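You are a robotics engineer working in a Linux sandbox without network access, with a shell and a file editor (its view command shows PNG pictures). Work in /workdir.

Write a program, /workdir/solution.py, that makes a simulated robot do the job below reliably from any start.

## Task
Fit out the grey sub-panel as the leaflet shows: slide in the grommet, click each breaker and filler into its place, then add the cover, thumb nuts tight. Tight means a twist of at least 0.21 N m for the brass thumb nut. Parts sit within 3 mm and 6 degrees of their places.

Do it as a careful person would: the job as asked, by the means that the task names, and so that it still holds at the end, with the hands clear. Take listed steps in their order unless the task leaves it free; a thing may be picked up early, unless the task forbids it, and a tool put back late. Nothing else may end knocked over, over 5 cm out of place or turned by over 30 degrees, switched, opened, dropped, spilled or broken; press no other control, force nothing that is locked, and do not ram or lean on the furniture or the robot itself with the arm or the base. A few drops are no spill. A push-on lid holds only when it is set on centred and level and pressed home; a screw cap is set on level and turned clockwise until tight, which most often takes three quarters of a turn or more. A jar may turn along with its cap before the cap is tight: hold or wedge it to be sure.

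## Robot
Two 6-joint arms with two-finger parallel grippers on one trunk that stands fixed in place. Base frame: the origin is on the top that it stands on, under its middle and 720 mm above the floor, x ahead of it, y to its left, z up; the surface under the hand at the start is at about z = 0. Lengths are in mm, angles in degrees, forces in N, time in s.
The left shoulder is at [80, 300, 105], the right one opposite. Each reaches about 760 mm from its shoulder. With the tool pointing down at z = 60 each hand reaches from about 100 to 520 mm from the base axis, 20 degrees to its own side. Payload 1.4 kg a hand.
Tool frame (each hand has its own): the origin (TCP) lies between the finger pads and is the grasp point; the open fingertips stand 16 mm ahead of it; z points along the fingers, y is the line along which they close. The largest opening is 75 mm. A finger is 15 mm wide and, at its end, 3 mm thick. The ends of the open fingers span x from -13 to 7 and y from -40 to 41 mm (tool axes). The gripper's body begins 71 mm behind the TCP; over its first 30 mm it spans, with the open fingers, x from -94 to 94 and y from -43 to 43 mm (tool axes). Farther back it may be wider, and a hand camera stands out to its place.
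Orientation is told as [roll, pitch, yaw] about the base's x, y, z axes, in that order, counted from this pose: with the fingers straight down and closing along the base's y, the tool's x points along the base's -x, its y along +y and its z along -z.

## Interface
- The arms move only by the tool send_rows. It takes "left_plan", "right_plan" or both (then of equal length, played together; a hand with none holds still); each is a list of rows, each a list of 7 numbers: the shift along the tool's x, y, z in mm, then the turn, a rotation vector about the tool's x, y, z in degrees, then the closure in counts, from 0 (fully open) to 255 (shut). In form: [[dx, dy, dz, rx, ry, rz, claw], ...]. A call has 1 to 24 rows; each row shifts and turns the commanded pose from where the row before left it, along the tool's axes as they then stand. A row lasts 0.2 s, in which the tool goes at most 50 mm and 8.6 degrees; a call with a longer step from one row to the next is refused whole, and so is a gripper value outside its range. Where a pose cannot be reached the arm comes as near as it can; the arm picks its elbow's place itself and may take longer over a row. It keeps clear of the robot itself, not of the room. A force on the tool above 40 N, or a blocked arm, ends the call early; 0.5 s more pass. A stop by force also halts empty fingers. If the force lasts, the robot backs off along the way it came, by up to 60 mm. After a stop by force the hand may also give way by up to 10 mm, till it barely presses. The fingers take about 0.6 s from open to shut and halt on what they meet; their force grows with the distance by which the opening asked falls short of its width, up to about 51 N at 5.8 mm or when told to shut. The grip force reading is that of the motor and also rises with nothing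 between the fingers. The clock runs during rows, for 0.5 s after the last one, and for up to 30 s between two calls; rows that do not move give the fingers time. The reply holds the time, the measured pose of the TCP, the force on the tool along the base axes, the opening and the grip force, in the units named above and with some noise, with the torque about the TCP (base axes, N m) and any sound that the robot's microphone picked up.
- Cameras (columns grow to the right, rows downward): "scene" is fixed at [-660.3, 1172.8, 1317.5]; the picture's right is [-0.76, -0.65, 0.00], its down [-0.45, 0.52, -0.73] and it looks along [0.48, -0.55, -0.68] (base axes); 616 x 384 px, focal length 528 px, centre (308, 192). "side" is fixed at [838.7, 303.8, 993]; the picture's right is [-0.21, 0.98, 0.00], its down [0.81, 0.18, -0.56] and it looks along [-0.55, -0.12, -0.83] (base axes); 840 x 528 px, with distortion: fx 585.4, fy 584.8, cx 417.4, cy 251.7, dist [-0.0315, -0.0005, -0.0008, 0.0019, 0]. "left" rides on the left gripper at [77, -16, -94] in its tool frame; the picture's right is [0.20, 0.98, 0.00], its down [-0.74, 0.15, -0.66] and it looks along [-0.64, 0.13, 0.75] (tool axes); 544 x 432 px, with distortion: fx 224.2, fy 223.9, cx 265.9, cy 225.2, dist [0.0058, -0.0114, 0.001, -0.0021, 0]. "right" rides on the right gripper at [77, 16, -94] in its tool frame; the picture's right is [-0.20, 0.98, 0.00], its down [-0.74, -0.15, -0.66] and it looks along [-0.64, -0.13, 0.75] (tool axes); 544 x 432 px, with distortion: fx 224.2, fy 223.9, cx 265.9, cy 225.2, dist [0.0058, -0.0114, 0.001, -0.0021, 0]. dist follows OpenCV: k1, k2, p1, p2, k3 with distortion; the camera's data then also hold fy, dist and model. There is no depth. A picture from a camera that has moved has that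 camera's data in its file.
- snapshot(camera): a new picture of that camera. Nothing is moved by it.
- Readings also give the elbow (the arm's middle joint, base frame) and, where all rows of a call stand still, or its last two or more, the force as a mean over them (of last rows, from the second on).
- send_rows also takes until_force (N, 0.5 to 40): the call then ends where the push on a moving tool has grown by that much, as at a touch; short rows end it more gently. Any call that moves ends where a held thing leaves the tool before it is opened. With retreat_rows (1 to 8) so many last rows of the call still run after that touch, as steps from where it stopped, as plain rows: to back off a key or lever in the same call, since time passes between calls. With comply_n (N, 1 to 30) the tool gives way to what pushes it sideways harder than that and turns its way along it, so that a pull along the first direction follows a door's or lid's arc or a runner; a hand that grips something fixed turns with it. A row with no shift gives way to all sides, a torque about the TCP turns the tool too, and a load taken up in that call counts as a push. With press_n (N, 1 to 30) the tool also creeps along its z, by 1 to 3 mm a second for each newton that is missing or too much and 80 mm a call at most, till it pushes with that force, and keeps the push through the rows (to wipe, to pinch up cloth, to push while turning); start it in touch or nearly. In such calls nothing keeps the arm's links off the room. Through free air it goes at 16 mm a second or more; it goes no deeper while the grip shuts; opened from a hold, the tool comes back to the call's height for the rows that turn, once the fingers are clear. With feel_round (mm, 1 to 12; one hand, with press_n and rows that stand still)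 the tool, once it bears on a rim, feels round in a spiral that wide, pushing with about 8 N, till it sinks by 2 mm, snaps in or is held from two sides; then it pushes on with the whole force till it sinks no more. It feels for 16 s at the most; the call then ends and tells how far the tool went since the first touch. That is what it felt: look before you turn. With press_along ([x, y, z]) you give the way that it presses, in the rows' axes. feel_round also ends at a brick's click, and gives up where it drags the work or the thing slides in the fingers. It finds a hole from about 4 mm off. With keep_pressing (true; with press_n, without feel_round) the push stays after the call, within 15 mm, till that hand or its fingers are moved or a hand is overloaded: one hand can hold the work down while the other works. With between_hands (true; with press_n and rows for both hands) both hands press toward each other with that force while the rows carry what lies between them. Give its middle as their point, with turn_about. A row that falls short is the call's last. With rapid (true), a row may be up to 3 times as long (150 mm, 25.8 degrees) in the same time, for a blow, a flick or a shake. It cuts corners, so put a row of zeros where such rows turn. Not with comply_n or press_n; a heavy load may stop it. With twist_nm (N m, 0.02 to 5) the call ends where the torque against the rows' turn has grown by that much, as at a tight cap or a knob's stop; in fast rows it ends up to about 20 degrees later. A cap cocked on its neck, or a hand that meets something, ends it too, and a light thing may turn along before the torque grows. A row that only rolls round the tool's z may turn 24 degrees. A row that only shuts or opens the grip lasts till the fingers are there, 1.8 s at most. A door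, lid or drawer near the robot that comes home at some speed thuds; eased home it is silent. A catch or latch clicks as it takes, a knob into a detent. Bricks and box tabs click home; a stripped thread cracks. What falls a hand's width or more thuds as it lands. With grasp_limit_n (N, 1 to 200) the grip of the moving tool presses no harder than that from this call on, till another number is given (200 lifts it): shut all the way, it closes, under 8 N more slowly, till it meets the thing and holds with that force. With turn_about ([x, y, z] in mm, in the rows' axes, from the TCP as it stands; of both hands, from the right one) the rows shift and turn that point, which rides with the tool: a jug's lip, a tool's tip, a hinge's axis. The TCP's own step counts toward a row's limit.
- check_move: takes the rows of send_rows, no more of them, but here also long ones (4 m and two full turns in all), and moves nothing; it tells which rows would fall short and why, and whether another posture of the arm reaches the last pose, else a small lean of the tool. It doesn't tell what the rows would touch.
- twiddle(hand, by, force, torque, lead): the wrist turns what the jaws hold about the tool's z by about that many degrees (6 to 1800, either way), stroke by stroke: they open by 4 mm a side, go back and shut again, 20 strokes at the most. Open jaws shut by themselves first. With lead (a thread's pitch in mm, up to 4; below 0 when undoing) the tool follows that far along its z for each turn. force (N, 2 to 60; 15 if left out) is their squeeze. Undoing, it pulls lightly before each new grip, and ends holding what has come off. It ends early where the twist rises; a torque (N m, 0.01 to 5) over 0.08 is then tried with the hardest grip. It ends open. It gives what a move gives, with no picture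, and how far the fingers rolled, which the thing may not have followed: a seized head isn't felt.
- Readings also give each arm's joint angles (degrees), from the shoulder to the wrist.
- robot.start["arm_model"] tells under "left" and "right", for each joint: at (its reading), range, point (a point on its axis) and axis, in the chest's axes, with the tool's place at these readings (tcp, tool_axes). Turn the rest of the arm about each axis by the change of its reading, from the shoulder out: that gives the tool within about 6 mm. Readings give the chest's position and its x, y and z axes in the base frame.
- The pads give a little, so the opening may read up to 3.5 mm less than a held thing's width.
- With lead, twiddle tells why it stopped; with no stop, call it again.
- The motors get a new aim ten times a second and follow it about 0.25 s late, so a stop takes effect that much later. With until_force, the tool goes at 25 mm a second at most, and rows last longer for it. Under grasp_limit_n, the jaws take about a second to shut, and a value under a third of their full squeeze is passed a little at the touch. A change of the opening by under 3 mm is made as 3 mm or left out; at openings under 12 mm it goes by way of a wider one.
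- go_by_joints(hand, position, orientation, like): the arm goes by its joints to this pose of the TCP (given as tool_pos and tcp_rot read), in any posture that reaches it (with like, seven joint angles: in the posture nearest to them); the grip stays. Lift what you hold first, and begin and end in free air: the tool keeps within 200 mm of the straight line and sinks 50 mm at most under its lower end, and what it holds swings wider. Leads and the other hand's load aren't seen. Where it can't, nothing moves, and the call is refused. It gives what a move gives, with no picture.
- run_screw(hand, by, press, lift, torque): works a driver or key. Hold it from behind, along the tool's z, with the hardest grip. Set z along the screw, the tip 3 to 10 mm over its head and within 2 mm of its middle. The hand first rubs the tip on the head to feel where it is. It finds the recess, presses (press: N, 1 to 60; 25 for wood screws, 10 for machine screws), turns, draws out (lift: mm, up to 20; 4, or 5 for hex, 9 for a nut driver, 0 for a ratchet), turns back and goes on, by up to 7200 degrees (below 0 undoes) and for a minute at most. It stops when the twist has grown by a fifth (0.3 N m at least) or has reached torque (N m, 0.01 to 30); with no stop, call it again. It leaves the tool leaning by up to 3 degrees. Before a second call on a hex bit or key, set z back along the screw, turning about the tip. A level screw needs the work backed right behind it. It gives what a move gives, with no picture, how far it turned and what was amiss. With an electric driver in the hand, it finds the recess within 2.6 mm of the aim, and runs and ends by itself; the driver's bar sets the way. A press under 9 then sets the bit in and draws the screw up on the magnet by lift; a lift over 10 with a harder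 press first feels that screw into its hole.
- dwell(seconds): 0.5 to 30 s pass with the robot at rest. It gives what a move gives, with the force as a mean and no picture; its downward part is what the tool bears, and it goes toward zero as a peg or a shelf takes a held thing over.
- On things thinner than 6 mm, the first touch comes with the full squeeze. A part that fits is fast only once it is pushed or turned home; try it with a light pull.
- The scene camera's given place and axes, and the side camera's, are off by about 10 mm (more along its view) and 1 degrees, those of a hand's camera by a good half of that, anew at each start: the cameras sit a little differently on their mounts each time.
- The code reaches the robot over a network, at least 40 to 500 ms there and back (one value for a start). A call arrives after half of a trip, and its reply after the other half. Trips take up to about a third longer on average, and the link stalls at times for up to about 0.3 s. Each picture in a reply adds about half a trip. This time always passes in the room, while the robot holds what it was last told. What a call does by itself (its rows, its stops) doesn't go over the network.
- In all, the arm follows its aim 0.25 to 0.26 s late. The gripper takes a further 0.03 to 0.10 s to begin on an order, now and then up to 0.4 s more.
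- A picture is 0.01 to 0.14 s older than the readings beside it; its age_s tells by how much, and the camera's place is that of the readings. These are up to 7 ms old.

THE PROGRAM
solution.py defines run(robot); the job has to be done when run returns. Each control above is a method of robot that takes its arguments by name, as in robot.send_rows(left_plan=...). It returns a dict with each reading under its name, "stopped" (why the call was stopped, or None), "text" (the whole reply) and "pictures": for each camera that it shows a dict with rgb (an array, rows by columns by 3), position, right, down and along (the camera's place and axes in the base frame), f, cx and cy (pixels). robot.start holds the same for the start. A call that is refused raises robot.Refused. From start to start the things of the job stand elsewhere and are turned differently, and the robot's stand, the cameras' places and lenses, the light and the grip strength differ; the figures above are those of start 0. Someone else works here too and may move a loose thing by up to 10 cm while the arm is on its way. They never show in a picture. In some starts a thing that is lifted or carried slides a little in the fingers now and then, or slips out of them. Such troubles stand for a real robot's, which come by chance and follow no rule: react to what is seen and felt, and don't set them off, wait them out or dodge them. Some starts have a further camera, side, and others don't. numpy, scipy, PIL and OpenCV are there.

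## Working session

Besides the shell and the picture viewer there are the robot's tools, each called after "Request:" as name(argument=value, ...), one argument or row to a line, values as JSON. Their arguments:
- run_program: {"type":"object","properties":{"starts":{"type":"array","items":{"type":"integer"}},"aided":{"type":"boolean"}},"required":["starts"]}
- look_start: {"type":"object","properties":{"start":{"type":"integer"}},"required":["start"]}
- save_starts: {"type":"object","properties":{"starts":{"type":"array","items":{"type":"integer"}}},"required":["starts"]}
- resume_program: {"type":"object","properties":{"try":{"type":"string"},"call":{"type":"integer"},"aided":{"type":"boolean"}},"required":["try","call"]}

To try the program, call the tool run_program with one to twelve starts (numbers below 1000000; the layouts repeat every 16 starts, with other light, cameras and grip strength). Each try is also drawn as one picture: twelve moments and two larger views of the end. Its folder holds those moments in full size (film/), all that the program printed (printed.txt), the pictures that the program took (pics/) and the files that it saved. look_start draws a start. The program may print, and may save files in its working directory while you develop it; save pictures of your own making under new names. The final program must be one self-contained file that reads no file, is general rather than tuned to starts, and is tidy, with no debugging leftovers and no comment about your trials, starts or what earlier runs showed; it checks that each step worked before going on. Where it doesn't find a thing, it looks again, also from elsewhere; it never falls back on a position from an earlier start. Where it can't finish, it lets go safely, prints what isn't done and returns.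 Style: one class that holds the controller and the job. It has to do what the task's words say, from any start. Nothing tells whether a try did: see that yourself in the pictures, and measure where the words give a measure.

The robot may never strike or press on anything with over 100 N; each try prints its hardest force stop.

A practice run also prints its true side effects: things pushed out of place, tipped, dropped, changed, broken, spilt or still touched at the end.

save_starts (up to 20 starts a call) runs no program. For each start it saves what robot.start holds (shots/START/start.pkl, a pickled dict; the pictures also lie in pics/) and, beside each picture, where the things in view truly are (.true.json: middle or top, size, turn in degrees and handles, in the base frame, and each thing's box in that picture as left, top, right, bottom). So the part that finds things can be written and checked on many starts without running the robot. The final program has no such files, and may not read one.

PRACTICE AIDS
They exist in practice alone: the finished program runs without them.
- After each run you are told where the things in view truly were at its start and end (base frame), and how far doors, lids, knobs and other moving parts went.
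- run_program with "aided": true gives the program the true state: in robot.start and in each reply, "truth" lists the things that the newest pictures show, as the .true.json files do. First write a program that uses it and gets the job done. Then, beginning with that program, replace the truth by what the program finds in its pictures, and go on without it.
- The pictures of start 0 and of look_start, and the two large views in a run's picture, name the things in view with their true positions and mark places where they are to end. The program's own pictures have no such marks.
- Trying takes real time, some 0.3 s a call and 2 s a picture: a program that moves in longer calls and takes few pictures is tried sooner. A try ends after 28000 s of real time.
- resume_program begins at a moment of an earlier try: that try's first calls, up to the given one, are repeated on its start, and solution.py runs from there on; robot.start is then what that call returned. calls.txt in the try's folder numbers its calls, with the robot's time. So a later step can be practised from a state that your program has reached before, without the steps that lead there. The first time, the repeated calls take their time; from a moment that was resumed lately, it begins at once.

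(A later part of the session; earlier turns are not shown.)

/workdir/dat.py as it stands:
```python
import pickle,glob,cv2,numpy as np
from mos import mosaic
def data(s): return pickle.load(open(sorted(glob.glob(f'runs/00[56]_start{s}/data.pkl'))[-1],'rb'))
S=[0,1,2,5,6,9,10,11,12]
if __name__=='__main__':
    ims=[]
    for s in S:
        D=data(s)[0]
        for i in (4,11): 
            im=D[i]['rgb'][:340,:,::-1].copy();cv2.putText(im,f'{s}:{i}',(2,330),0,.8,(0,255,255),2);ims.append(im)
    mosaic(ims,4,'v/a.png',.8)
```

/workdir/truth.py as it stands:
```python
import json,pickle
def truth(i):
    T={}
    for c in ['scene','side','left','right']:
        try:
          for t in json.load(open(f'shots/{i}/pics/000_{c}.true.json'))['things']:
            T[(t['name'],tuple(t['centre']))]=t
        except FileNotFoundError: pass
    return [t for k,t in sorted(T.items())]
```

```bash
cd /workdir; cat src/e_look.py src/g_plan.py
```

```text
    def body(self, arm, margin=0):
        """An arm's links and hand as boxes, for the other arm to avoid and for pictures to leave out."""
        links = self.links(arm)
        boxes = [("other", about(42), about(42), (0, 300), links[1]), ("other", (0, 290), about(42), (10, 105), links[2]),
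                 ("other", (-48, 96), about(48), (-120, 0), links[3]),
                 ("other", (-94, 107), about(60), (-166, -70), links[6]), ("other", (-65, 7), about(60), (-70, 16), links[6])]
        form = shape(boxes)
        form.half += margin
        return Record(kind="arm", shape=form, pose=np.eye(4))

    def surroundings(self):
        """The walls, and what lies beyond this work place."""
        middle = self.panel.pose[Y, 3] if self.panel else -280
        wall, end = middle + WALL_BESIDE_PANEL, middle - WALL_BESIDE_PANEL - 30
        boxes = [("other", (720, 900), about(2000), (0, 900)), ("other", (-200, 900), (wall, wall + 200), (0, 900)),
                 ("other", (-2000, -70), about(2000), (-1, 0)), ("other", about(2000), (end - 2000, end), (-1, 0))]
        return [FIXTURES] + [Record(shape=shape([box]), pose=np.eye(4)) for box in boxes]

    def scenery(self, view, skip=None):
        """All that may show in a picture."""
        return [thing for thing in self.things + [view.arm.load] if thing and thing is not skip] + view.others

    def neighbours(self, view, thing, pose):
        """What may show in front of a thing or behind it."""
        eye = view.camera[:3, 3]
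        line = carry(pose, thing.shape.middle[None])[0] - eye
        others = [FIXTURES]
        for other in self.scenery(view, thing):
            offset = carry(other.pose, other.shape.middle[None])[0] - eye
            aside = norm(np.cross(offset, line)) / norm(line)
            if aside < other.shape.radius + 1.5 * thing.shape.radius * max(1, norm(offset) / norm(line)):
                others.append(other)
        return others

    def fit(self, view, thing, start, expected, spread, reach=7):
        """Fit a thing's edges to a picture."""
        fit, others = Record(pose=start), self.neighbours(view, thing, start)
        for reaches in ((reach, 0.6 * reach + 1, 3), (3, 2, 2)):
            edges = seen_edges(view, thing, fit.pose, others)
            if len(edges) < 12:
                return None
            fit = align(view, edges, fit.pose, expected, spread, reaches)
        away = twist_between(expected, fit.pose)
        fit.surprise = away @ np.linalg.solve(spread, away)
        return fit

    def colours_of(self, view, thing, pose):
        """The share of the thing that has the right colours at this pose, and the clouds that its cap shows."""
        patch = chart(view, pixels_over(view, carry(pose, thing.shape.corners), 700), self.neighbours(view, thing, pose))
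        depth, material, _ = cast(view.camera[:3, 3], patch.rays, gather([Record(shape=thing.shape, pose=pose)]))
        shows = depth < patch.depth
        cap = shows & (material == NUMBER.get(thing.kind))
        match = (patch.likeness[shows, material[shows]].sum() + 1) / (shows.sum() + 2)
        return match, patch.clouds[cap].sum(0) / (cap.sum() + 30)

    def spread_of(self, view, thing):
        slopes = self.sensitivity(view.arm, thing, thing.pose)
        return slopes @ self.covariance @ slopes.T + np.diag(np.repeat(np.maximum(standards(thing).floor, (1, 0.4)) / 2, 3) ** 2)

    def track(self, view, thing):
        """Measure a known thing anew. True: it is there. False: it should show but doesn't. None: can't tell."""
        middle = carry(thing.pose, thing.shape.middle[None])
        distance = norm(middle[0] - view.camera[:3, 3])
        showing = sample(view.clear, pixels_of(view, carry(thing.pose, thing.shape.footprint))).mean()
        needs = standards(thing)
        if thing.stray or showing < needs.showing or distance > SIGHT + thing.shape.radius:
            return None
        spread = self.spread_of(view, thing)
        doubt = np.sqrt(np.trace(spread[:3, :3])) + np.radians(np.sqrt(np.trace(spread[3:, 3:]))) * thing.shape.radius / 2
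        doubt *= view.lens["f"] / distance
        for rough in (False, True) if doubt < 5 or not thing.sightings else (True, True):
            start = thing.pose
            if rough:
                edges = seen_edges(view, thing, start, [])
                if len(edges) < 20:
                    return None
                start = rough_align(view, edges, start, 4 * spread, (5, 3.5, 2.5, 2), self.random)
            fit = self.fit(view, thing, start, thing.pose, spread)
            if not fit or len(fit.edges) < (100 if thing is self.panel else 30):
                return None
            match, cap = self.colours_of(view, thing, fit.pose)
            coloured = match > (0.35 if thing.sightings > 1 and fit.share > 0.62 else 0.55)
            if fit.share > needs.share and fit.support > needs.support and coloured and fit.surprise < 30:
                self.absorb(view, thing, fit, needs.floor)
                self.count_sighting(view, thing, fit, cap)
                return True
        return False

    @staticmethod
    def count_sighting(view, thing, fit, cap):
        """A sighting counts if it is from a new place and fixes the thing both ways.

        All of them decide a cap's colour. Glare whitens any cap, so a little colour is enough."""
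        thing.misses = 0
        if fit.hold > (1 if thing.shape.radius < 100 else 3) and norm(view.camera[:3, 3] - thing.seen_from) > 40:
            thing.sightings, thing.seen_from = thing.sightings + 1, view.camera[:3, 3]
        thing.votes += cap
        if thing.kind in POLES:
            votes = {colour: thing.votes @ (CLOUD_NAMES == colour) for colour in POLES} | {"white": 0.05 * thing.votes.sum()}
            votes[thing.kind] += 0.02
            thing.kind = max((colour for colour in POLES if POLES[colour] == POLES[thing.kind]), key=votes.get)
            thing.shape = SHAPES[thing.kind]

    def missing(self):
        """The kinds of which fewer are known for sure than there have to be."""
        known = [thing.kind for thing in self.things if thing.sightings > 1 and not thing.misses]
        known += [arm.load.kind for arm in self.arms if arm.load] + INVENTORY[:self.done]
        return [kind for kind in TUMBLES if known.count(kind) < INVENTORY.count(kind)]

    def guesses(self, view, seed, scenery):
        """What could rest where a pixel looks, and how much of the picture each guess explains."""
        for kind, tumbles in TUMBLES.items():
            form = SHAPES[kind]
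            spot = on_level(view, seed[None], min(form.middle[Z], 25))[0]
            reach = min(1.6 * form.radius + 10, form.radius + 50) * view.lens["f"] / norm(spot - view.camera[:3, 3])
            window = np.clip([seed - reach, seed + reach], 0, view.clear.shape[::-1])
            patch = chart(view, np.transpose(grid(*np.linspace(*window, 22).T)), scenery)
            telling = patch.likeness[:, NUMBER.get(kind, form.material[0])] - patch.explained
            if (telling > 0.5).sum() > (2 if form.radius < 100 else 25):
                for tumble, usual in tumbles:
                    pose, gain = best_rest(view, patch, form, resting(kind, tumble), spot[:2], self.random)
                    rays = rays_of(view, seed + 3.0 * np.array([(0, 0), (0, 1), (0, -1), (1, 0), (-1, 0)]))
                    if np.isfinite(cast(view.camera[:3, 3], rays, gather([Record(shape=form, pose=pose)]))[0]).any():
                        yield Record(gain=gain * np.ptp(window, axis=0).prod(), usual=usual, kind=kind, shape=form, pose=pose)

    def shortlist(self, view, guesses):
        """The two best guesses, by their colours, their edges and how usual they are."""
        most = max([guess.gain for guess in guesses], default=0)
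        guesses = [guess for guess in guesses if guess.gain > 0.8 * most]
        for guess in guesses:
            fit = len(guesses) > 1 and self.fit(view, guess, guess.pose, guess.pose, np.diag(np.square([4, 4, 1, 1, 1, 7])))
            guess.merit = guess.gain / most + (fit.share if fit else 0) + 0.15 * guess.usual
        return sorted(guesses, key=lambda guess: -guess.merit)[:2]

    def discover(self, view):
        """Enter what the picture shows and the map lacks, from the thickest unexplained patch on."""
        height, width = view.clear.shape
        pixels = np.transpose(grid(np.arange(0, width, 4.0), np.arange(0, height, 4.0)))
        untried, changed = np.ones((height // 4, width // 4), np.uint8), True
        for _ in range(12):
            if changed:
                scenery = [thing for thing in self.scenery(view) if not getattr(thing, "misses", 0)] + self.surroundings()
                whole = chart(view, pixels, scenery)
                distance = norm(on_level(view, whole.pixels, 15) - view.camera[:3, 3])
                cells = tuple((whole.pixels // 4).astype(int).T[::-1])
                odd = np.zeros_like(untried)
                odd[cells] = (whole.explained < 0.35) & (distance < SIGHT + 40)
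            thickness = (cv2.distanceTransform(odd, cv2.DIST_L2, 3) * untried)[cells] - 0.5
            thickness *= np.where(thickness > 1, 4 * distance / view.lens["f"], 0)
            if thickness.max() < 5 or not self.missing():
                return
            seed = whole.pixels[thickness.argmax()]
            radius = (1.5 * thickness.max() + 12) * view.lens["f"] / distance[thickness.argmax()] / 4
            cv2.circle(untried, tuple(map(int, seed // 4)), int(radius), 0, -1)
            guesses = self.shortlist(view, list(self.guesses(view, seed, scenery)))
            changed = any(self.admit(view, guess.kind, guess.pose) for guess in guesses)

    def admit(self, view, kind, pose):
        """Try a guess; if it holds, it takes the place of what it contradicts."""
        if kind not in self.missing():
            return False
        doubted = [thing for thing in self.things if thing.misses]
        self.things = [thing for thing in self.things if not thing.misses]
        slack = 3 + SHAPES[kind].radius / 20
        thing = self.add(view.arm, kind, pose, (slack, slack, 7 if SHAPES[kind].radius < 100 else 3))
        found = self.track(view, thing) and thing.sightings > 0
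        self.things += doubted
        for other in [other for other in self.things if found and other is not thing]:
            if room_around(carry(thing.pose, thing.shape.footprint), 0, [other]).min() < -5:
                if other is not self.panel and (other.misses or other.sightings < 2):
                    self.forget(other)
                else:
                    found = False
        if found:
            alike = [other for other in self.things if other.kind == kind]
            if len(alike) > INVENTORY[self.done:].count(kind):
                self.forget(max(alike, key=lambda other: (other.misses, -other.sightings)))
        else:
            self.forget(thing)
        return found

    def bar_guesses(self, view):
        """Poses of the panel, from patches that could be its copper bus bar."""
        redness = np.minimum(view.colour[..., 1], view.colour[..., 1] - 2 * view.colour[..., 2])
        warm = (redness > 0.045) & (view.colour[..., 0] > 0.3) & (view.clear > 0)
        _, labels, stats, _ = cv2.connectedComponentsWithStats(cv2.erode(warm.astype(np.uint8), np.ones((3, 3))))
        for label in np.flatnonzero((stats[:, 4] > 120) & (stats[:, 4] < 9000)):
            spots = on_level(view, np.argwhere(labels == label)[:, ::-1], 16)[:, :2]
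            centre, sides, angle = cv2.minAreaRect(spots.astype(np.float32))
            if 8 < min(sides) < 26 and 60 < max(sides) < 210:
                yaw = (angle + 90 * (sides[0] > sides[1]) + 90) % 180 - 90
                for slide in {0, *np.round(np.array([-1, 1]) * max(0, 78 - max(sides) / 2) / 15) * 15}:
                    yield shift(*centre) @ turn(Z, yaw) @ shift(y=slide)

    def seek_panel(self, view):
        """Find the panel without trusting the arm's readings."""
        for guess in self.bar_guesses(view):
            panel = self.panel or self.add(view.arm, "panel", guess, (60, 60, 20))
            ray = (guess[:3, 3] - view.camera[:3, 3]) / norm(guess[:3, 3] - view.camera[:3, 3])
            loose = np.diag(np.square([3.0, 3, 3, 4, 4, 3]))
            loose[:3, :3] += 20**2 * np.outer(ray, ray) + 10**2 * np.outer(guess[:3, Y], guess[:3, Y])
            edges = seen_edges(view, panel, guess, [])
            if len(edges) > 300:
                start = rough_align(view, edges, guess, loose, (7, 5, 3.5, 2.5, 2), self.random)
                fit = self.fit(view, panel, start, panel.pose, self.spread_of(view, panel))
                if fit and fit.share > 0.53 and fit.agrees.sum() > 230 and fit.surprise < 30:
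                    self.absorb(view, panel, fit, standards(panel).floor)
                    self.panel = panel
                    return True
            if not self.panel:
                self.forget(panel)
        return False

    # Planning which hand takes a thing how, and where it is set down on the way.

    def station_costs(self, arm, thing, pose, holds, lift, level):
        """The cost of taking or leaving the thing at a pose by each of the grasps; inf where that can't be done.

        The thing comes or goes by a lift, of which the first part is level."""
        grips = np.array([hold.tool for hold in holds])
        tools, openings = pose @ grips, np.array([hold.opening for hold in holds])
        obstacles = self.obstacles(None, thing)
        exact = self.joints_for(arm, np.stack([tools, shift(z=level) @ tools]))
        eased, leans = self.eased(arm, np.stack([tools @ shift(z=-BACK_OFF), shift(z=lift) @ tools]))
        slack = self.slack(arm, exact).min(0)
        good = (slack > 1) & np.isfinite(eased).all((0, 2)) & (leans[0] <= 16)
        costs = np.full(len(holds), np.inf)
        if good.any():
            touch, backed, lifted, openings = exact[0, good], eased[0, good], eased[1, good], openings[good]
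            widths = np.array([hold.width for hold in holds])[good]
            empty = self.clearance(arm, np.r_[touch, (touch + backed) / 2, backed], np.tile(openings, 3), obstacles)
            shut = self.clearance(arm, np.r_[touch, lifted], np.tile(widths, 2), obstacles)
            room = np.r_[empty, shut].reshape(5, -1).min(0)
            tips = carry(tools[good], np.array([(-7, 0, 16), (6, 0, 16)]))[..., Z].min(1)
            crowding = np.where(room > tips - 1.5, 0.3, 1) * 8 / room.clip(0.1)
            load = carry(self.links(arm, lifted)[:, 6] @ inverse(grips[good]), thing.shape.hull)
            before = room_around(carry(pose, thing.shape.hull), 0, obstacles).min()
            free = room_around(load, 0, obstacles).min(1) > (2 if level else min(2, before - 2))
            costs[good] = np.where((room > 1.5) & free, crowding + 3 / slack[good] + leans[:, good].sum(0) / 15, np.inf)
        return costs

    def spots(self, thing, count, spare):
        """Random poses in which the thing could be left on the open table; if need be, also in unusual ways or as it is."""
        tumbles = [tumble for tumble, usual in TUMBLES[thing.kind] if usual or spare] + [thing.pose] * spare
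        rests = self.random.choice([resting(thing.kind, tumble) for tumble in tumbles], 4 * count)
        x, y, yaw = self.random.uniform((110, -450, 0), (480, 500, 360), (4 * count, 3)).T
        poses = shift(x, y + self.panel.pose[Y, 3]) @ turn(Z, yaw) @ rests
        obstacles, clear = self.obstacles(None, thing), []
        for part in np.array_split(poses, count // 50):
            outline = carry(part, thing.shape.footprint)
            outline[..., Z] = 2
            clear.append((room_around(outline, 0, obstacles).min(1) > 24) & (room_around(outline, 15, [self.panel]).min(1) > 30))
        return poses[np.concatenate(clear)][:count]

    def plan(self, thing, place, spare=False):
        """The first move of the cheapest chain that brings the thing to its place, or with none out of the way."""
        holds = GRASPS[thing.kind] + (spare_grasps(thing, self.random) if spare else [])
        poses = np.concatenate([[thing.pose, *self.goals(place)] if place else [thing.pose], self.spots(thing, 700, spare)])
        middles, numbers = carry(poses, thing.shape.middle[None])[:, 0], np.arange(len(poses))
        is_goal = np.isin(numbers, (1, 2)) if place else norm(middles - middles[0]) > 150
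        is_place = is_goal & bool(place)
        grips = np.array([hold.tool for hold in holds])
        costs = np.full((len(poses), len(self.arms), len(holds)), np.inf)
        possible = (poses[:, None, Z, :3] * grips[:, :3, Z]).sum(-1) < -0.65
        possible[is_place] &= [hold.fits for hold in holds]
        reach = np.where(is_place & (thing.kind == "nut"), 450, 670)
        ups, tumbles = np.unique(poses[:, Z].round(2), axis=0, return_inverse=True)
        for a, arm in enumerate(self.arms):
            hand = arm.spheres[arm.spheres[:, 0] == 6]
            lowest = (carry(grips, hand[:, 1:4]) @ ups[:, :3].T + ups[:, 3] - hand[:, 4:5]).min(1).T[tumbles.ravel()]
            p, h = np.nonzero(possible & (lowest > 1.5) & (norm(middles[:, :2] - (60, arm.side * SHOULDER_Y)) < reach)[:, None])
            slack = self.slack(arm, self.joints_for(arm, poses[p] @ grips[h]))
            costs[p, a, h] = np.where(slack > 1, 1 + 3 / slack.clip(1), np.inf)
        extra = np.zeros_like(costs) + [hold.cost for hold in holds]
        extra[is_place] += [hold.tilt / 5 for hold in holds]
        extra[1:] += (norm(middles[1:] - middles[0]) + norm(middles[1:] - middles[1]) * bool(place))[:, None, None] / 400
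        extra[1:] += 8 * askew(thing.kind, poses[1:])[:, None, None]
        for a, h in thing.failures:
            extra[0, a, h:h + 1] += 4 if thing.failures.count((a, h)) < 2 else np.inf
        checked = np.zeros(len(poses), bool)
        for trial in range(130):
            if trial == 110:
                costs[~checked] = np.inf
            total, steps = cheapest_chain((costs + extra).reshape(len(poses), -1), is_goal)
            if not np.isfinite(total):
                break
            unchecked = [p for p in [0] + [p for _, p in steps[::-1]] if not checked[p]]
            if not unchecked:
                (a, h), p = divmod(steps[0][0], len(holds)), steps[0][1]
                barred = [end for end in (0, p) if not self.allowed(self.arms[a], poses[end] @ grips[h])]
                if not barred:
                    return Record(thing=thing, arm=self.arms[a], hold=holds[h], choice=(a, h), pose=poses[p], last=is_place[p], cost=total)
                costs[barred, a, h] = np.inf
                continue
            p = unchecked[0]
            checked[p] = True
            for a, arm in enumerate(self.arms):
                left = np.flatnonzero(np.isfinite(costs[p, a]))
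                if len(left):
                    heights = (place.lift, place.level) if is_place[p] else (LIFT, 0)
                    costs[p, a, left] = self.station_costs(arm, thing, poses[p], [holds[h] for h in left], *heights)
        return None

    def plan_set_down(self, arm):
        """A spot, a little away from here, at which the load can be left as it lies in the fingers."""
        thing = arm.load
        hold = Record(tool=inverse(thing.grip), width=thing.width, opening=min(thing.width + 16, OPEN_WIDTH))
        poses = self.spots(thing, 2000, True)
        tools = poses @ hold.tool
        good = (tools[:, Z, Z] < -0.5) & (self.slack(arm, self.joints_for(arm, tools)) > 4)
        ways = np.abs(norm(tools[:, :3, 3] - self.tool(arm)[:3, 3]) - 160) + 300 * (1 - poses[:, Z, Z]) + 600 * askew(thing.kind, poses)
        for pose in poses[good][ways[good].argsort()[:80]]:
            cost = self.station_costs(arm, thing, shift(z=3) @ pose, [hold], LIFT, 0)[0]
            if np.isfinite(cost) and self.allowed(arm, pose @ hold.tool):
                return Record(arm=arm, hold=hold, pose=pose)
        raise RuntimeError(f"there is no spot to leave the {thing.kind}")

    def pushing_hand(self, arm, thing, way, length):
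        """The clearest start and end of the shut hand for pushing a thing along a level way, and how clear they are."""
        obstacles, middle = self.obstacles(None, thing), carry(thing.pose, thing.shape.middle[None])[0]
        back = middle - way * (200 - cast(middle - 200 * way, way[None], gather([thing]))[0][0])
        low, high = np.array([(-45, -45, -180, 7, 7), (45, 45, 180, 22, max(middle[Z], 10))])
        trials, best = self.random.uniform(low, high, (900, 5)), Record(room=-np.inf)
        for shrink in (0.08, 0.04, 0.02):
            roll, pitch, yaw, gap, height = trials.T
            starts = (shift(*(back[:2] - np.outer(gap, way[:2])).T, height) @ turn(X, roll) @ turn(Y, pitch) @ turn(Z, yaw)
                      @ DOWN @ shift(z=-16))
            ends = shift(*np.outer(way, length + gap - 5)) @ starts
            stations = [starts @ shift(z=-BACK_OFF), starts, (starts + ends) / 2, ends, ends @ shift(z=-BACK_OFF)]
            joints = self.joints_for(arm, np.stack(stations))
            good = np.flatnonzero(self.slack(arm, joints).min(0) > 2)[:100]
            if not len(good):
                break
            rooms = np.r_[self.clearance(arm, joints[:, good].reshape(-1, 6), 0, obstacles),
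                          self.clearance(arm, joints[:2, good].reshape(-1, 6), 0, [thing])].reshape(7, -1).min(0)
            order = good[np.argsort(gap[good] / 10 + height[good] / 20 - rooms.clip(None, 6))[:6]]
            best = Record(room=rooms[good == order[0]][0], arm=arm, start=starts[order[0]], end=ends[order[0]])
            nearby = self.random.choice(trials[order], 50) + self.random.normal(size=(50, 5)) * shrink * (high - low)
            trials = np.r_[trials[order], nearby.clip(low, high)]
        return best

    def plan_shove(self, thing):
        """A push with the shut fingertips that brings a thing to where it is easier to take."""
        obstacles, pushes, shoves = self.obstacles(None, thing), [], []
        holds = [hold for hold in GRASPS[thing.kind] if (thing.pose @ hold.tool)[Z, Z] < -0.65]
        before = room_around(carry(thing.pose, thing.shape.hull), 0, obstacles).min()
        for heading, length in zip(*grid(np.arange(0, 360, 15), (45, 75, 110))):
            way = (self.panel.pose @ turn(Z, heading))[:3, X]
            poses = shift(*np.outer(way, np.linspace(10, length, 6))) @ thing.pose
            room = room_around(carry(poses, thing.shape.hull), 0, obstacles).min()
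            if room > min(2, before - 2) and poses[-1, X, 3] > 50:
                chances = sum(np.isfinite(self.station_costs(arm, thing, poses[-1], holds, LIFT, 0)).sum() for arm in self.arms)
                merit = np.log(chances + 0.1) + min(room, 10) / 5 - length / 60 + self.random.random()
                pushes += [(merit, way, length, poses[-1])] * int(chances > 0)
        for merit, way, length, pose in sorted(pushes, key=lambda push: -push[0])[:24]:
            shove = max((self.pushing_hand(arm, thing, way, length) for arm in self.arms), key=lambda hand: hand.room)
            shove.thing, shove.pose = thing, pose
            if shove.room > 4:
                return shove
            shoves += [shove] * int(shove.room > 0)
        return max(shoves, key=lambda shove: shove.room, default=None)
```

```bash
cd /workdir; cat t66.py t67.py x7.py x4.py build.py; cat devbase.py
```

```text
from dev import *
import dev,re,warnings;warnings.filterwarnings('ignore','Gimbal')
def pose6(T): return np.r_[T[:3,3],Rotation.from_matrix(T[:3,:3]).as_euler('xyz',degrees=True)].round()
def cases(kinds,most=2):
    for f in sorted(glob.glob('runs/02[6-9]_*/log.txt')+glob.glob('runs/03*/log.txt')):
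        k=0
        for l in open(f):
            m=re.match(r'STRAY\? (\w+) \[(.*?)\] (\[.*?\]) truth (.*)',l)
            if m and m[1] in kinds and k<most and eval(m[4]):
                k+=1;yield f.split('/')[1],m[1],np.array(m[2].split(),float),eval(m[3]),eval(m[4])
def load(run,ns):
    views=[]
    for n in ns:
        J,arm,pic=prelook(run,n);views.append(J.look(arm))
    sure=[t for t in J.things if t.sightings>1 and not t.misses]
    return J,views,sure
if __name__=='__main__':
  for run,kind,near,ns,tr in cases(['grommet'],1):
    J,views,sure=load(run,ns);clues=list(find_clues(views,sure,J.surroundings()));print(run,kind,tr)
    for dev.EW in (0,10,30):
        r=stray_pose(clues,kind,near,300,sure,J.random)
        print('  ',dev.EW,carry(r.pose,SHAPES[kind].middle[None])[0].round(),'tilt %.0f'%np.degrees(np.arccos(r.pose[2,2])),'colour %.1f edges %.1f showing %.1f gap %.1f'%(r.colour,r.edges,r.showing,r.gap))
    r=stray_pose(clues,kind,np.array(tr[0][0]),20,sure,J.random)
    print('   near',carry(r.pose,SHAPES[kind].middle[None])[0].round(),'tilt %.0f'%np.degrees(np.arccos(r.pose[2,2])),'colour %.1f edges %.1f showing %.1f gap %.1f'%(r.colour,r.edges,r.showing,r.gap))
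from t66 import *
for run,kind,near,ns,tr in list(cases(list(POLES)+['cover','nut'],4))[int(sys.argv[1])::2]:
    J,views,sure=load(run,ns)
    sure=[t for t in sure]
    clues=list(find_clues(views,sure,J.surroundings()))
    r=stray_pose(clues,kind,near,300,sure,J.random);c=carry(r.pose,SHAPES[kind].middle[None])[0]
    t=min(tr,key=lambda t:norm(c-t[0]))
    print(run,ns[0],kind,t,c.round(),'err %.0f'%norm(c-t[0]),'tilt %.0f'%np.degrees(np.arccos(r.pose[2,2])),'colour %.1f edges %.1f showing %.1f gap %.1f'%(r.colour,r.edges,r.showing,r.gap),flush=True)
MAXERR[0]=40
DROP={'grommet':.7,'cover':.8,'nut':.6};UPTO=14
def run(robot):
    rng=np.random.default_rng(int(robot.start['pictures']['left']['rgb'].sum()))
    dropped=set();old=PanelFitter.fit_in
    def fit_in(s,move,place):
        arm=move.arm
        if s.done not in dropped and rng.random()<DROP.get(place.kind,.15):
            for _ in range(50):
                p=shift(*rng.uniform((-115,-135),(115,135)),0)@s.panel.pose;T=move.pose.copy()
                if place.kind!='cover': T[:2,3]=p[:2,3]
                else: T[:2,3]+=rng.normal(size=2)*50
                T[Z,3]=max(T[Z,3]+place.lift,86)+rng.uniform(0,25);q=s.eased(arm,s.tool_for(arm,T))[0]
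                if np.isfinite(q).all() and s.clearance(arm,q[None],arm.width,s.obstacles(arm))[0]>10: break
            dropped.add(s.done);s.travel(arm,q);log('DROP',place.kind,(inverse(s.panel.pose)@T)[:3,3].round())
            s.set_fingers(arm,min(75,arm.width+12));s.glide(arm,shift(z=40)@s.tool(arm));s.set_fingers(arm,0)
        dropped.add(s.done)
        return old(s,move,place)
    PanelFitter.fit_in=fit_in
    J=begin(robot,STATE,CALL)
    try:
        if not STATE:
            J.find_panel()
            for arm in J.arms: J.calibrate(arm)
            J.seek(INVENTORY,None,40)
        else:
            dropped.add(J.done);J.tidy_hand(J.working)
        for place in PLACES[J.done:UPTO]: J.fill(place)
        for arm in J.arms: J.park(arm)
    except Exception: J.flush();log(traceback.format_exc());print('FAILED',end=' ')
    print('done',J.done,'calls',J.robot.n,'cpu %.0f'%time.process_time(),'MB',__import__('resource').getrusage(0).ru_maxrss//1000)
def run(robot):
    J=begin(robot,STATE,CALL)
    try:
        if not STATE: J.work()
        else:
            if any(a.load for a in J.arms) or TIDY: J.tidy_hand(J.working)
            for place in PLACES[J.done:]: J.fill(place)
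            for arm in J.arms: J.park(arm)
    except Exception: J.flush();log(traceback.format_exc());print('FAILED',end=' ')
    print('done',J.done,'calls',J.robot.n,'cpu %.0f'%time.process_time(),'MB',__import__('resource').getrusage(0).ru_maxrss//1000)
TIDY=False
import sys,glob,pickle,zlib,base64
src=''.join(open(f).read() for f in sorted(glob.glob('src/[a-z]_*.py')))
if len(sys.argv)==1: open('solution.py','w').write(src);sys.exit()
st='STATE=None;CALL=0\n'
if len(sys.argv)>2:
    st='STATE=%r;CALL=%s\n'%(base64.b64encode(zlib.compress(open(f'runs/{sys.argv[2]}/ck/{sys.argv[3]}.pkl','rb').read())).decode(),sys.argv[3])
open('solution.py','w').write(src+open('devbase.py').read()+st+open(sys.argv[1]).read())


# ---- development only
import pickle,time,os,base64,zlib,traceback
np.set_printoptions(precision=2,suppress=True,linewidth=200)
LOG=open('log.txt','w')
for d in('ck','lk','ov'): os.makedirs(d,exist_ok=True)
def log(*a): print(*a,file=LOG,flush=True)
class Spy:
    def __init__(s,r,n=0): s.r=r;s.n=n;s.start=r.start;s.last=None;s.truth=None;s.Refused=r.Refused;s.t=0
    def __getattr__(s,name):
        f=getattr(s.r,name)
        def g(**k):
            s.n+=1;rep=f(**k);s.last=rep;s.t=rep.get('time_s',s.t)
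            if name=='check_move': log('  #%d check'%s.n,rep['text'][:150])
            elif name!='snapshot':
                h='left' if 'left_plan' in k or k.get('hand')=='left' else 'right';o={a:b for a,b in k.items() if 'plan' not in a and a!='press_along'}
                extra=[l for l in rep['text'].split('\n') if not l.startswith(('left_','right_','time_s','chest','truth','stops so','left joints','right joints'))]
                log('  #%d %s %s %s t%.0f F%s M%s w%.1f'%(s.n,h[0],len(k.get(h+'_plan',[])),o or '',rep['time_s'],rep[h+'_contact_force'],rep[h+'_moment'],rep[h+'_grip_width']),' '.join(extra)[:300])
            return rep
        return g
import warnings;warnings.filterwarnings('ignore','Gimbal')
def pose6(T): return np.r_[T[:3,3],Rotation.from_matrix(T[:3,:3]).as_euler('xyz',degrees=True)].round()
MAXERR=[12]
SKIP=('robot','view','troubles')
class Dev(PanelFitter):
    view=None
    def blob(s): return pickle.dumps({k:v for k,v in s.__dict__.items() if k not in SKIP})
    def checkpoint(s,name):
        open('ck/%d.pkl'%s.robot.n,'wb').write(s.blob());log('CK',s.robot.n,name,'t%.0f cpu %.0f'%(s.robot.t,time.process_time()))
    def fit(s,view,thing,*a,**k):
        f=super().fit(view,thing,*a,**k)
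        if f and hasattr(thing,'number'): view.dots[thing.number]=(edge_pixels(view,f.edges,f.pose)[1],f.agrees)
        view.last=f;return f
    def track(s,view,thing):
        p=thing.pose;view.last=None;r=super().track(view,thing);f=view.last
        if r is not None and f: view.notes.append('%s%d:%.2f/%.1f%s'%(thing.kind[:3],thing.number,f.share,norm((f.pose-p)[:3,3]),'' if r else '!'))
        return r
    def flush(s):
        view,s.view=s.view,None
        if not view: return
        im=cv2.resize((255*np.clip(view.rgb[:340,:,::-1],0,1)**.8).astype(np.uint8),None,fx=1.5,fy=1.5,interpolation=cv2.INTER_CUBIC)
        for u,ok in view.dots.values():
            for p,w in zip(u,ok): cv2.circle(im,tuple((((p+.5)*1.5-.5)*16).astype(int).tolist()),12,(0,255,0) if w else (0,0,255),-1,cv2.LINE_AA,4)
        cv2.putText(im,str(view.n),(2,im.shape[0]-6),0,.8,(0,255,255),2);cv2.imwrite('ov/%d.jpg'%view.n,im)
        log('  #%d look %s'%(view.n,view.arm.name[0]),' '.join(view.notes))
    def send(s,*a,**k): s.flush();return super().send(*a,**k)
    def glance(s,arm):
        s.flush();pre=s.blob();v=s.view=super().glance(arm);v.n=s.robot.n;v.last=None;v.truth=s.robot.last.get('truth');v.dots={};v.notes=[]
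        open('lk/%d.pkl'%v.n,'wb').write(zlib.compress(pickle.dumps((pre,arm.name,v.lens,s.robot.last.get('truth'))),1));return v
    def measure_load(s,view):
        g=view.arm.load.grip;t=view.arm.load;f=PanelFitter.fit(s,view,t,t.pose,t.pose,np.eye(6)*1e-4,3);r=super().measure_load(view);w=twist_between(g,t.grip)
        view.notes.append('LOAD %s %.2f>%.2f %s'%(r,f.share if f else 0,view.last.share if view.last else 0,w[[0,2,4]].round(1)));return r
    def take(s,m):
        s.flush();log('TAKE %s%d %s tilt %d w %d at %s -> %s last %s cost %.0f'%(m.thing.kind,m.thing.number,m.arm.name,m.hold.tilt,m.hold.width,pose6(m.thing.pose),pose6(m.pose),m.last,m.cost));return super().take(m)
    def shove(s,m):
        s.flush();log('SHOVE %s%d %s at %s -> %s room %.1f'%(m.thing.kind,m.thing.number,m.arm.name,pose6(m.thing.pose),pose6(m.pose),m.room));return super().shove(m)
    def glide(s,arm,tool,*a,**k):
        r=super().glide(arm,tool,*a,**k);log('     miss',twist_between(tool,s.tool(arm)).round(1));return r
    def advance(s,place):
        s.flush();s.checkpoint('advance %d %s missing %s'%(s.done,place.kind,s.missing()))
        try: return super().advance(place)
        except Exception as e:
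            s.flush();log('ERR',e,'' if type(e) is RuntimeError else traceback.format_exc());print(s.robot.n,e,end='; ');s.robot.errors=s.robot.__dict__.get('errors',0)+1
            if s.robot.errors>MAXERR[0]: raise KeyError('too many')
            raise
    def tidy_hand(s,arm):
        s.flush();s.checkpoint('tidy')
        try: return super().tidy_hand(arm)
        except Exception as e: s.flush();log('ERR',e,'' if type(e) is RuntimeError else traceback.format_exc());print(s.robot.n,'tidy:',e,end='; ');raise
    def screw_down(s,arm,place):
        r=super().screw_down(arm,place);log('SCREWED',r);return r
    def check_place(s,arm,thing,pose):
        try: return super().check_place(arm,thing,pose)
        finally:
            f=s.view.last;s.view.notes.append('PLACED %s %s'%(thing.kind,f and ('%.2f'%f.share,twist_between(pose,f.pose).round(1))))
    def seek_stray(s,kind,near,views):
        s.flush();tr=[(t['centre'],t['tilt']) for v in views[::-1] for t in (v.truth or []) if kind in t['name'] and norm(np.array(t['centre'][:2])-near[:2])<300]
        log('STRAY?',kind,near.round(),[v.n for v in views],'truth',sorted({(tuple(c),t) for c,t in tr})[:4]);super().seek_stray(kind,near,views);log('  entered',any(t.stray for t in s.things))
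_stray_pose=stray_pose
def stray_pose(clues,kind,*a):
    r=_stray_pose(clues,kind,*a);log('  STRAY=',carry(r.pose,SHAPES[kind].middle[None])[0].round(),'tilt %.0f'%np.degrees(np.arccos(r.pose[2,2])),'colour %.1f edges %.1f showing %.1f gap %.1f'%(r.colour,r.edges,r.showing,r.gap),pose6(r.pose));return r
def begin(robot,state=None,n=0):
    if state is None: return Dev(Spy(robot))
    J=Dev.__new__(Dev);J.__dict__.update(pickle.loads(zlib.decompress(base64.b64decode(state))));J.robot=Spy(robot,n);J.troubles=(RuntimeError,ValueError,robot.Refused);J.__dict__.setdefault('losses',[]);J.read(robot.start)
    for t in J.things+[a.load for a in J.arms if a.load]: t.__dict__.setdefault('stray',False)
    for t in J.things+[a.load for a in J.arms if a.load]:
        if len(t.votes)!=len(CLOUD_ROWS): t.votes=1.*(CLOUD_NAMES==t.kind)+(t.kind=='white')*(CLOUD_NAMES=='light')
    return J
def _wrap(name):
    f=getattr(PanelFitter,name)
    def g(s,arm,*a,**k):
        r=f(s,arm,*a,**k)
        if arm.load and arm.load.kind==PLACES[s.done].kind:
            w=twist_between(s.goal(PLACES[s.done],arm.load),arm.load.pose)
            if abs(w[:2]).max()<20: log('     == '+name,w.round(1))
        return r
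    setattr(Dev,name,g)
for _n in('settle','press'): _wrap(_n)
```

```bash
cd /workdir; cat dev.py; for r in 113 114 116 122; do echo == $r; grep "STRAY\|entered\|DROP" runs/031_start$r/log.txt | grep -A12 "DROP nut" | cut -c1-220 | head -14; done
```

```text
import glob,pickle,time,sys
from dat import *
exec(''.join(open(f).read() for f in sorted(glob.glob('src/[a-y]_*.py'))))
np.set_printoptions(precision=2,suppress=True,linewidth=200)
def fake(D):
    st=dict(D[0]['read']);st['pictures']={'left':D[0],'right':D[1]};return Record(start=st)
def drawfit(view,fits,s=1.0,text='',rows=350):
    im=cv2.resize((255*np.clip(view.rgb[:,:,::-1],0,1)**.8).astype(np.uint8),None,fx=s,fy=s,interpolation=cv2.INTER_CUBIC)
    for u,ok in fits:
        for p,w in zip(u,ok): cv2.circle(im,tuple((((p+.5)*s-.5)*16).astype(int).tolist()),12,(0,255,0) if w else (0,0,255),-1,cv2.LINE_AA,4)
    im=im[:int(rows*s)].copy();cv2.putText(im,text,(2,im.shape[0]-6),0,.6,(0,255,255),2);return im
def dots(view,fit): return edge_pixels(view,fit.edges,fit.pose)[1],fit.agrees
from truth import truth
KIND={'blue':'blue','yellow':'yellow','red':'red','green':'green','white':'white','black':'grommet','grey':'cover','brass':'nut','leaflet':'leaflet'}
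def true_things(s):
    out=[]
    for t in truth(s%16):
        k=KIND.get(t['name'].split()[0])
        if not k: continue
        x,y,z=t['centre'];a=t['yaw']
        if k in POLES and t['tilt']>45: T=shift(x,y,POLES[k]*PITCH/2-.4)@turn(Z,a+180*(k=='white'))@turn(Y,90)@turn(Z,90)@shift(z=-SHAPES[k].middle[2])
        elif k=='leaflet': T=shift(x,y)@turn(Z,a+90)@shift(-96.5)
        else: T=shift(x,y)@turn(Z,a+90*(k in('cover','grommet')))
        out.append((k,T))
    return out
def calibrate(s,verbose=False):
    D=data(s)[0];J=PanelFitter(fake(D));out=[];ab=J.absorb
    def absorb(view,thing,fit,floor):
        if thing and thing.kind=='panel':
            w=twist_between(thing.pose,fit.pose);out.append('%s%.1f/%.1f'%(view.arm.name[0],norm(w[:3]),norm(w[3:])))
        ab(view,thing,fit,floor)
    J.absorb=absorb
    for i,d in enumerate(D):
        J.read(d['read']);arm=J.arms[d['hand']=='left'];v=J.view_of(arm,d)
        ok=arm.panel_looks>=2 and J.track(v,J.panel) or J.seek_panel(v)
        arm.panel_looks+=ok
    J.absorb=ab
    if verbose: print(s,' '.join(out));print('  ',J.panel.pose[:2,3],J.arms[0].errors[:6],J.arms[1].errors[:6],np.sqrt(np.diag(J.covariance))[:6])
    return J,D
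import zlib
def looks(run): return sorted(int(f.split('/')[-1][:-4]) for f in glob.glob(f'runs/{run}/lk/*.pkl'))
def state(run,n,kind='ck'):
    J=PanelFitter.__new__(PanelFitter);J.__dict__.update(pickle.load(open(f'runs/{run}/ck/{n}.pkl','rb')));return refresh(J)
def refresh(J):
    if not hasattr(J,"robot"): J.robot=Record()
    J.robot.check_move=lambda **k:{"text":""}
    for t in J.things+[a.load for a in J.arms if a.load]: t.__dict__.setdefault('stray',False)
    J.__dict__.setdefault('losses',[])
    for t in J.things+[a.load for a in J.arms if a.load]:
        if len(t.votes)!=len(CLOUD_ROWS): t.votes=1.*(CLOUD_NAMES==t.kind)+(t.kind=='white')*(CLOUD_NAMES=='light')
    for a in J.arms: a.spheres=arm_spheres(a.side)
    return J
def prelook(run,n):
    pre,name,pic,tr=pickle.loads(zlib.decompress(open(f'runs/{run}/lk/{n}.pkl','rb').read()));J=PanelFitter.__new__(PanelFitter);J.__dict__.update(pickle.loads(pre))
    J.robot=Record(snapshot=lambda camera:{'pictures':{name:pic}});J.truth=tr;return refresh(J),J.arms[name=='left'],pic
def crop(v,c,text='',z=3,h=100,fits=()):
    im=drawfit(v,fits,z,rows=432);im=cv2.copyMakeBorder(im,h,h,h,h,0);c=(np.array(c)*z).astype(int).clip(0,(544*z,432*z))+h;im=im[c[1]-h:c[1]+h,c[0]-h:c[0]+h].copy()
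    for i,t in enumerate(text.split('\n')): cv2.putText(im,t,(2,12+13*i),0,.42,(0,255,255))
    return im
== 113
DROP nut [ -56. -123.  111.]
STRAY? nut [ 240. -285.  152.] [1479, 1481, 1483, 1485, 1487, 1489, 1491, 1493] truth [((242.0, -282.0, 68.0), 0)]
  STRAY= [ 239. -284.   67.] tilt 6 colour 21.3 edges 1.9 showing 11.4 gap -0.5 [ 238. -285.   58.    6.    0.  136.]
  STRAY= [ 238. -284.   67.] tilt 4 colour 13.1 edges 1.2 showing 7.6 gap -0.7 [ 238. -285.   58.    4.   -1.  138.]
  entered False
STRAY? nut [ 240. -285.  152.] [1935, 1937, 1939, 1942, 1944, 1946, 1948, 1950] truth [((242.0, -282.0, 68.0), 0), ((295.0, -57.0, 68.0), 0)]
  STRAY= [ 239. -285.   68.] tilt 11 colour 19.1 edges 1.7 showing 11.0 gap 0.1 [ 237. -286.   60.   -3.   10.   18.]
  STRAY= [ 239. -284.   67.] tilt 7 colour 14.1 edges 1.3 showing 7.6 gap -0.5 [ 238. -285.   58.    4.    6.   76.]
  entered False
STRAY? nut [ 240. -285.  152.] [2018, 2020, 2022, 2024, 2026, 2028, 2030, 2032] truth [((242.0, -282.0, 68.0), 0), ((295.0, -57.0, 68.0), 0)]
  STRAY= [ 238. -284.   67.] tilt 11 colour 21.4 edges 1.7 showing 11.1 gap -1.1 [ 238. -286.   58.   -8.    7.   14.]
  STRAY= [ 238. -284.   67.] tilt 6 colour 13.5 edges 1.4 showing 7.6 gap -0.9 [ 237. -284.   58.    6.   -0.   77.]
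  entered False
== 114
DROP nut [ 18.  41. 119.]
STRAY? nut [314. 383. 162.] [1101, 1103, 1105, 1107, 1109, 1111, 1113, 1115] truth [((295.0, 443.0, 68.0), 0), ((305.0, 379.0, 73.0), 90)]
  STRAY= [308. 385.  63.] tilt 21 colour 19.0 edges 1.0 showing 11.6 gap -1.2 [ 311.  387.   55.   -9.   19. -170.]
  STRAY= [306. 384.  66.] tilt 7 colour 12.0 edges 0.9 showing 7.4 gap -1.2 [ 305.  384.   57.   -6.   -3. -111.]
  entered False
STRAY? nut [314. 383. 162.] [1178, 1180, 1182, 1184, 1186, 1188, 1190, 1192] truth [((295.0, 443.0, 68.0), 0), ((305.0, 379.0, 73.0), 90)]
  STRAY= [309. 383.  68.] tilt 18 colour 19.2 edges 1.2 showing 11.2 gap -0.6 [ 311.  382.   60.   17.   -7. -107.]
  STRAY= [309. 386.  66.] tilt 25 colour 11.3 edges 0.7 showing 7.3 gap -0.8 [312. 387.  57. -22. -12.  84.]
  entered False
STRAY? nut [314. 383. 162.] [1255, 1257, 1259, 1261, 1263, 1265, 1267, 1269] truth [((295.0, 443.0, 68.0), 0), ((305.0, 379.0, 73.0), 90)]
  STRAY= [308. 386.  65.] tilt 3 colour 16.9 edges 1.1 showing 9.8 gap -0.9 [309. 386.  56.  -2.   2. 161.]
  STRAY= [306. 382.  64.] tilt 13 colour 10.4 edges 0.8 showing 7.3 gap -2.9 [306. 380.  55.  -8.  11.  73.]
  entered False
== 116
DROP nut [  24. -122.  115.]
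STRAY? nut [ 325. -187.  155.] [1770, 1772, 1774, 1776, 1778, 1780, 1782, 1784] truth [((295.0, 43.0, 68.0), 0), ((319.0, -180.0, 68.0), 0)]
  STRAY= [ 327. -187.   67.] tilt 13 colour 16.4 edges 1.8 showing 11.7 gap -1.1 [ 328. -188.   58.    3.   12.  175.]
  STRAY= [ 325. -188.   67.] tilt 3 colour 12.4 edges 1.3 showing 7.5 gap -1.0 [ 324. -188.   58.    3.   -2.  159.]
  entered False
STRAY? nut [ 325. -187.  155.] [1853, 1855, 1857, 1859, 1861, 1863, 1865, 1867] truth [((295.0, 43.0, 68.0), 0), ((319.0, -180.0, 68.0), 0)]
  STRAY= [ 326. -191.   66.] tilt 44 colour 20.6 edges 1.3 showing 11.0 gap -1.2 [ 325. -197.   59.   -7.  -44.  -92.]
  STRAY= [ 326. -187.   66.] tilt 6 colour 12.8 edges 1.3 showing 7.5 gap -1.2 [ 325. -186.   57.    6.   -2.   79.]
  entered False
STRAY? nut [ 325. -187.  155.] [1936, 1938, 1940, 1942, 1944, 1946, 1948, 1950] truth [((295.0, 43.0, 68.0), 0), ((319.0, -180.0, 68.0), 0)]
  STRAY= [ 326. -188.   68.] tilt 9 colour 20.9 edges 2.0 showing 12.2 gap -0.6 [ 327. -189.   59.    2.    9.  125.]
  STRAY= [ 326. -187.   66.] tilt 2 colour 11.8 edges 1.4 showing 7.6 gap -1.1 [ 326. -188.   57.    1.    2.  138.]
  entered False
== 122
DROP nut [-41.  68. 121.]
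STRAY? nut [260. 406. 161.] [1396, 1398, 1400, 1402, 1404, 1406, 1408, 1410] truth [((302.0, 387.0, 73.0), 90)]
  STRAY= [310. 382.  64.] tilt 24 colour 20.4 edges 1.3 showing 12.1 gap -1.0 [314. 383.  55.  21.  12. -97.]
  STRAY= [308. 383.  67.] tilt 7 colour 12.0 edges 0.8 showing 7.4 gap -0.6 [308. 383.  58.   3.  -6.  12.]
  entered False
STRAY? nut [260. 406. 161.] [1497, 1499, 1501, 1503, 1505, 1507, 1509, 1511] truth [((277.0, 628.0, 9.0), 0), ((302.0, 387.0, 73.0), 90)]
  STRAY= [309. 383.  69.] tilt 25 colour 19.1 edges 1.2 showing 11.7 gap -0.6 [ 312.  385.   61.   15.   21. -116.]
  STRAY= [309. 383.  64.] tilt 9 colour 12.5 edges 0.7 showing 7.6 gap -1.1 [310. 383.  56.  -9.   0.  99.]
  entered False
STRAY? nut [260. 406. 161.] [1676, 1678, 1680, 1682, 1684, 1686, 1688, 1690] truth [((295.0, 443.0, 68.0), 0), ((302.0, 387.0, 73.0), 90)]
  STRAY= [310. 383.  67.] tilt 27 colour 20.4 edges 1.2 showing 11.8 gap -1.1 [ 314.  385.   59.   16.   22. -111.]
  STRAY= [308. 383.  67.] tilt 6 colour 11.3 edges 0.8 showing 7.5 gap -0.6 [308. 384.  58.  -0.   6. -94.]
  entered False
```

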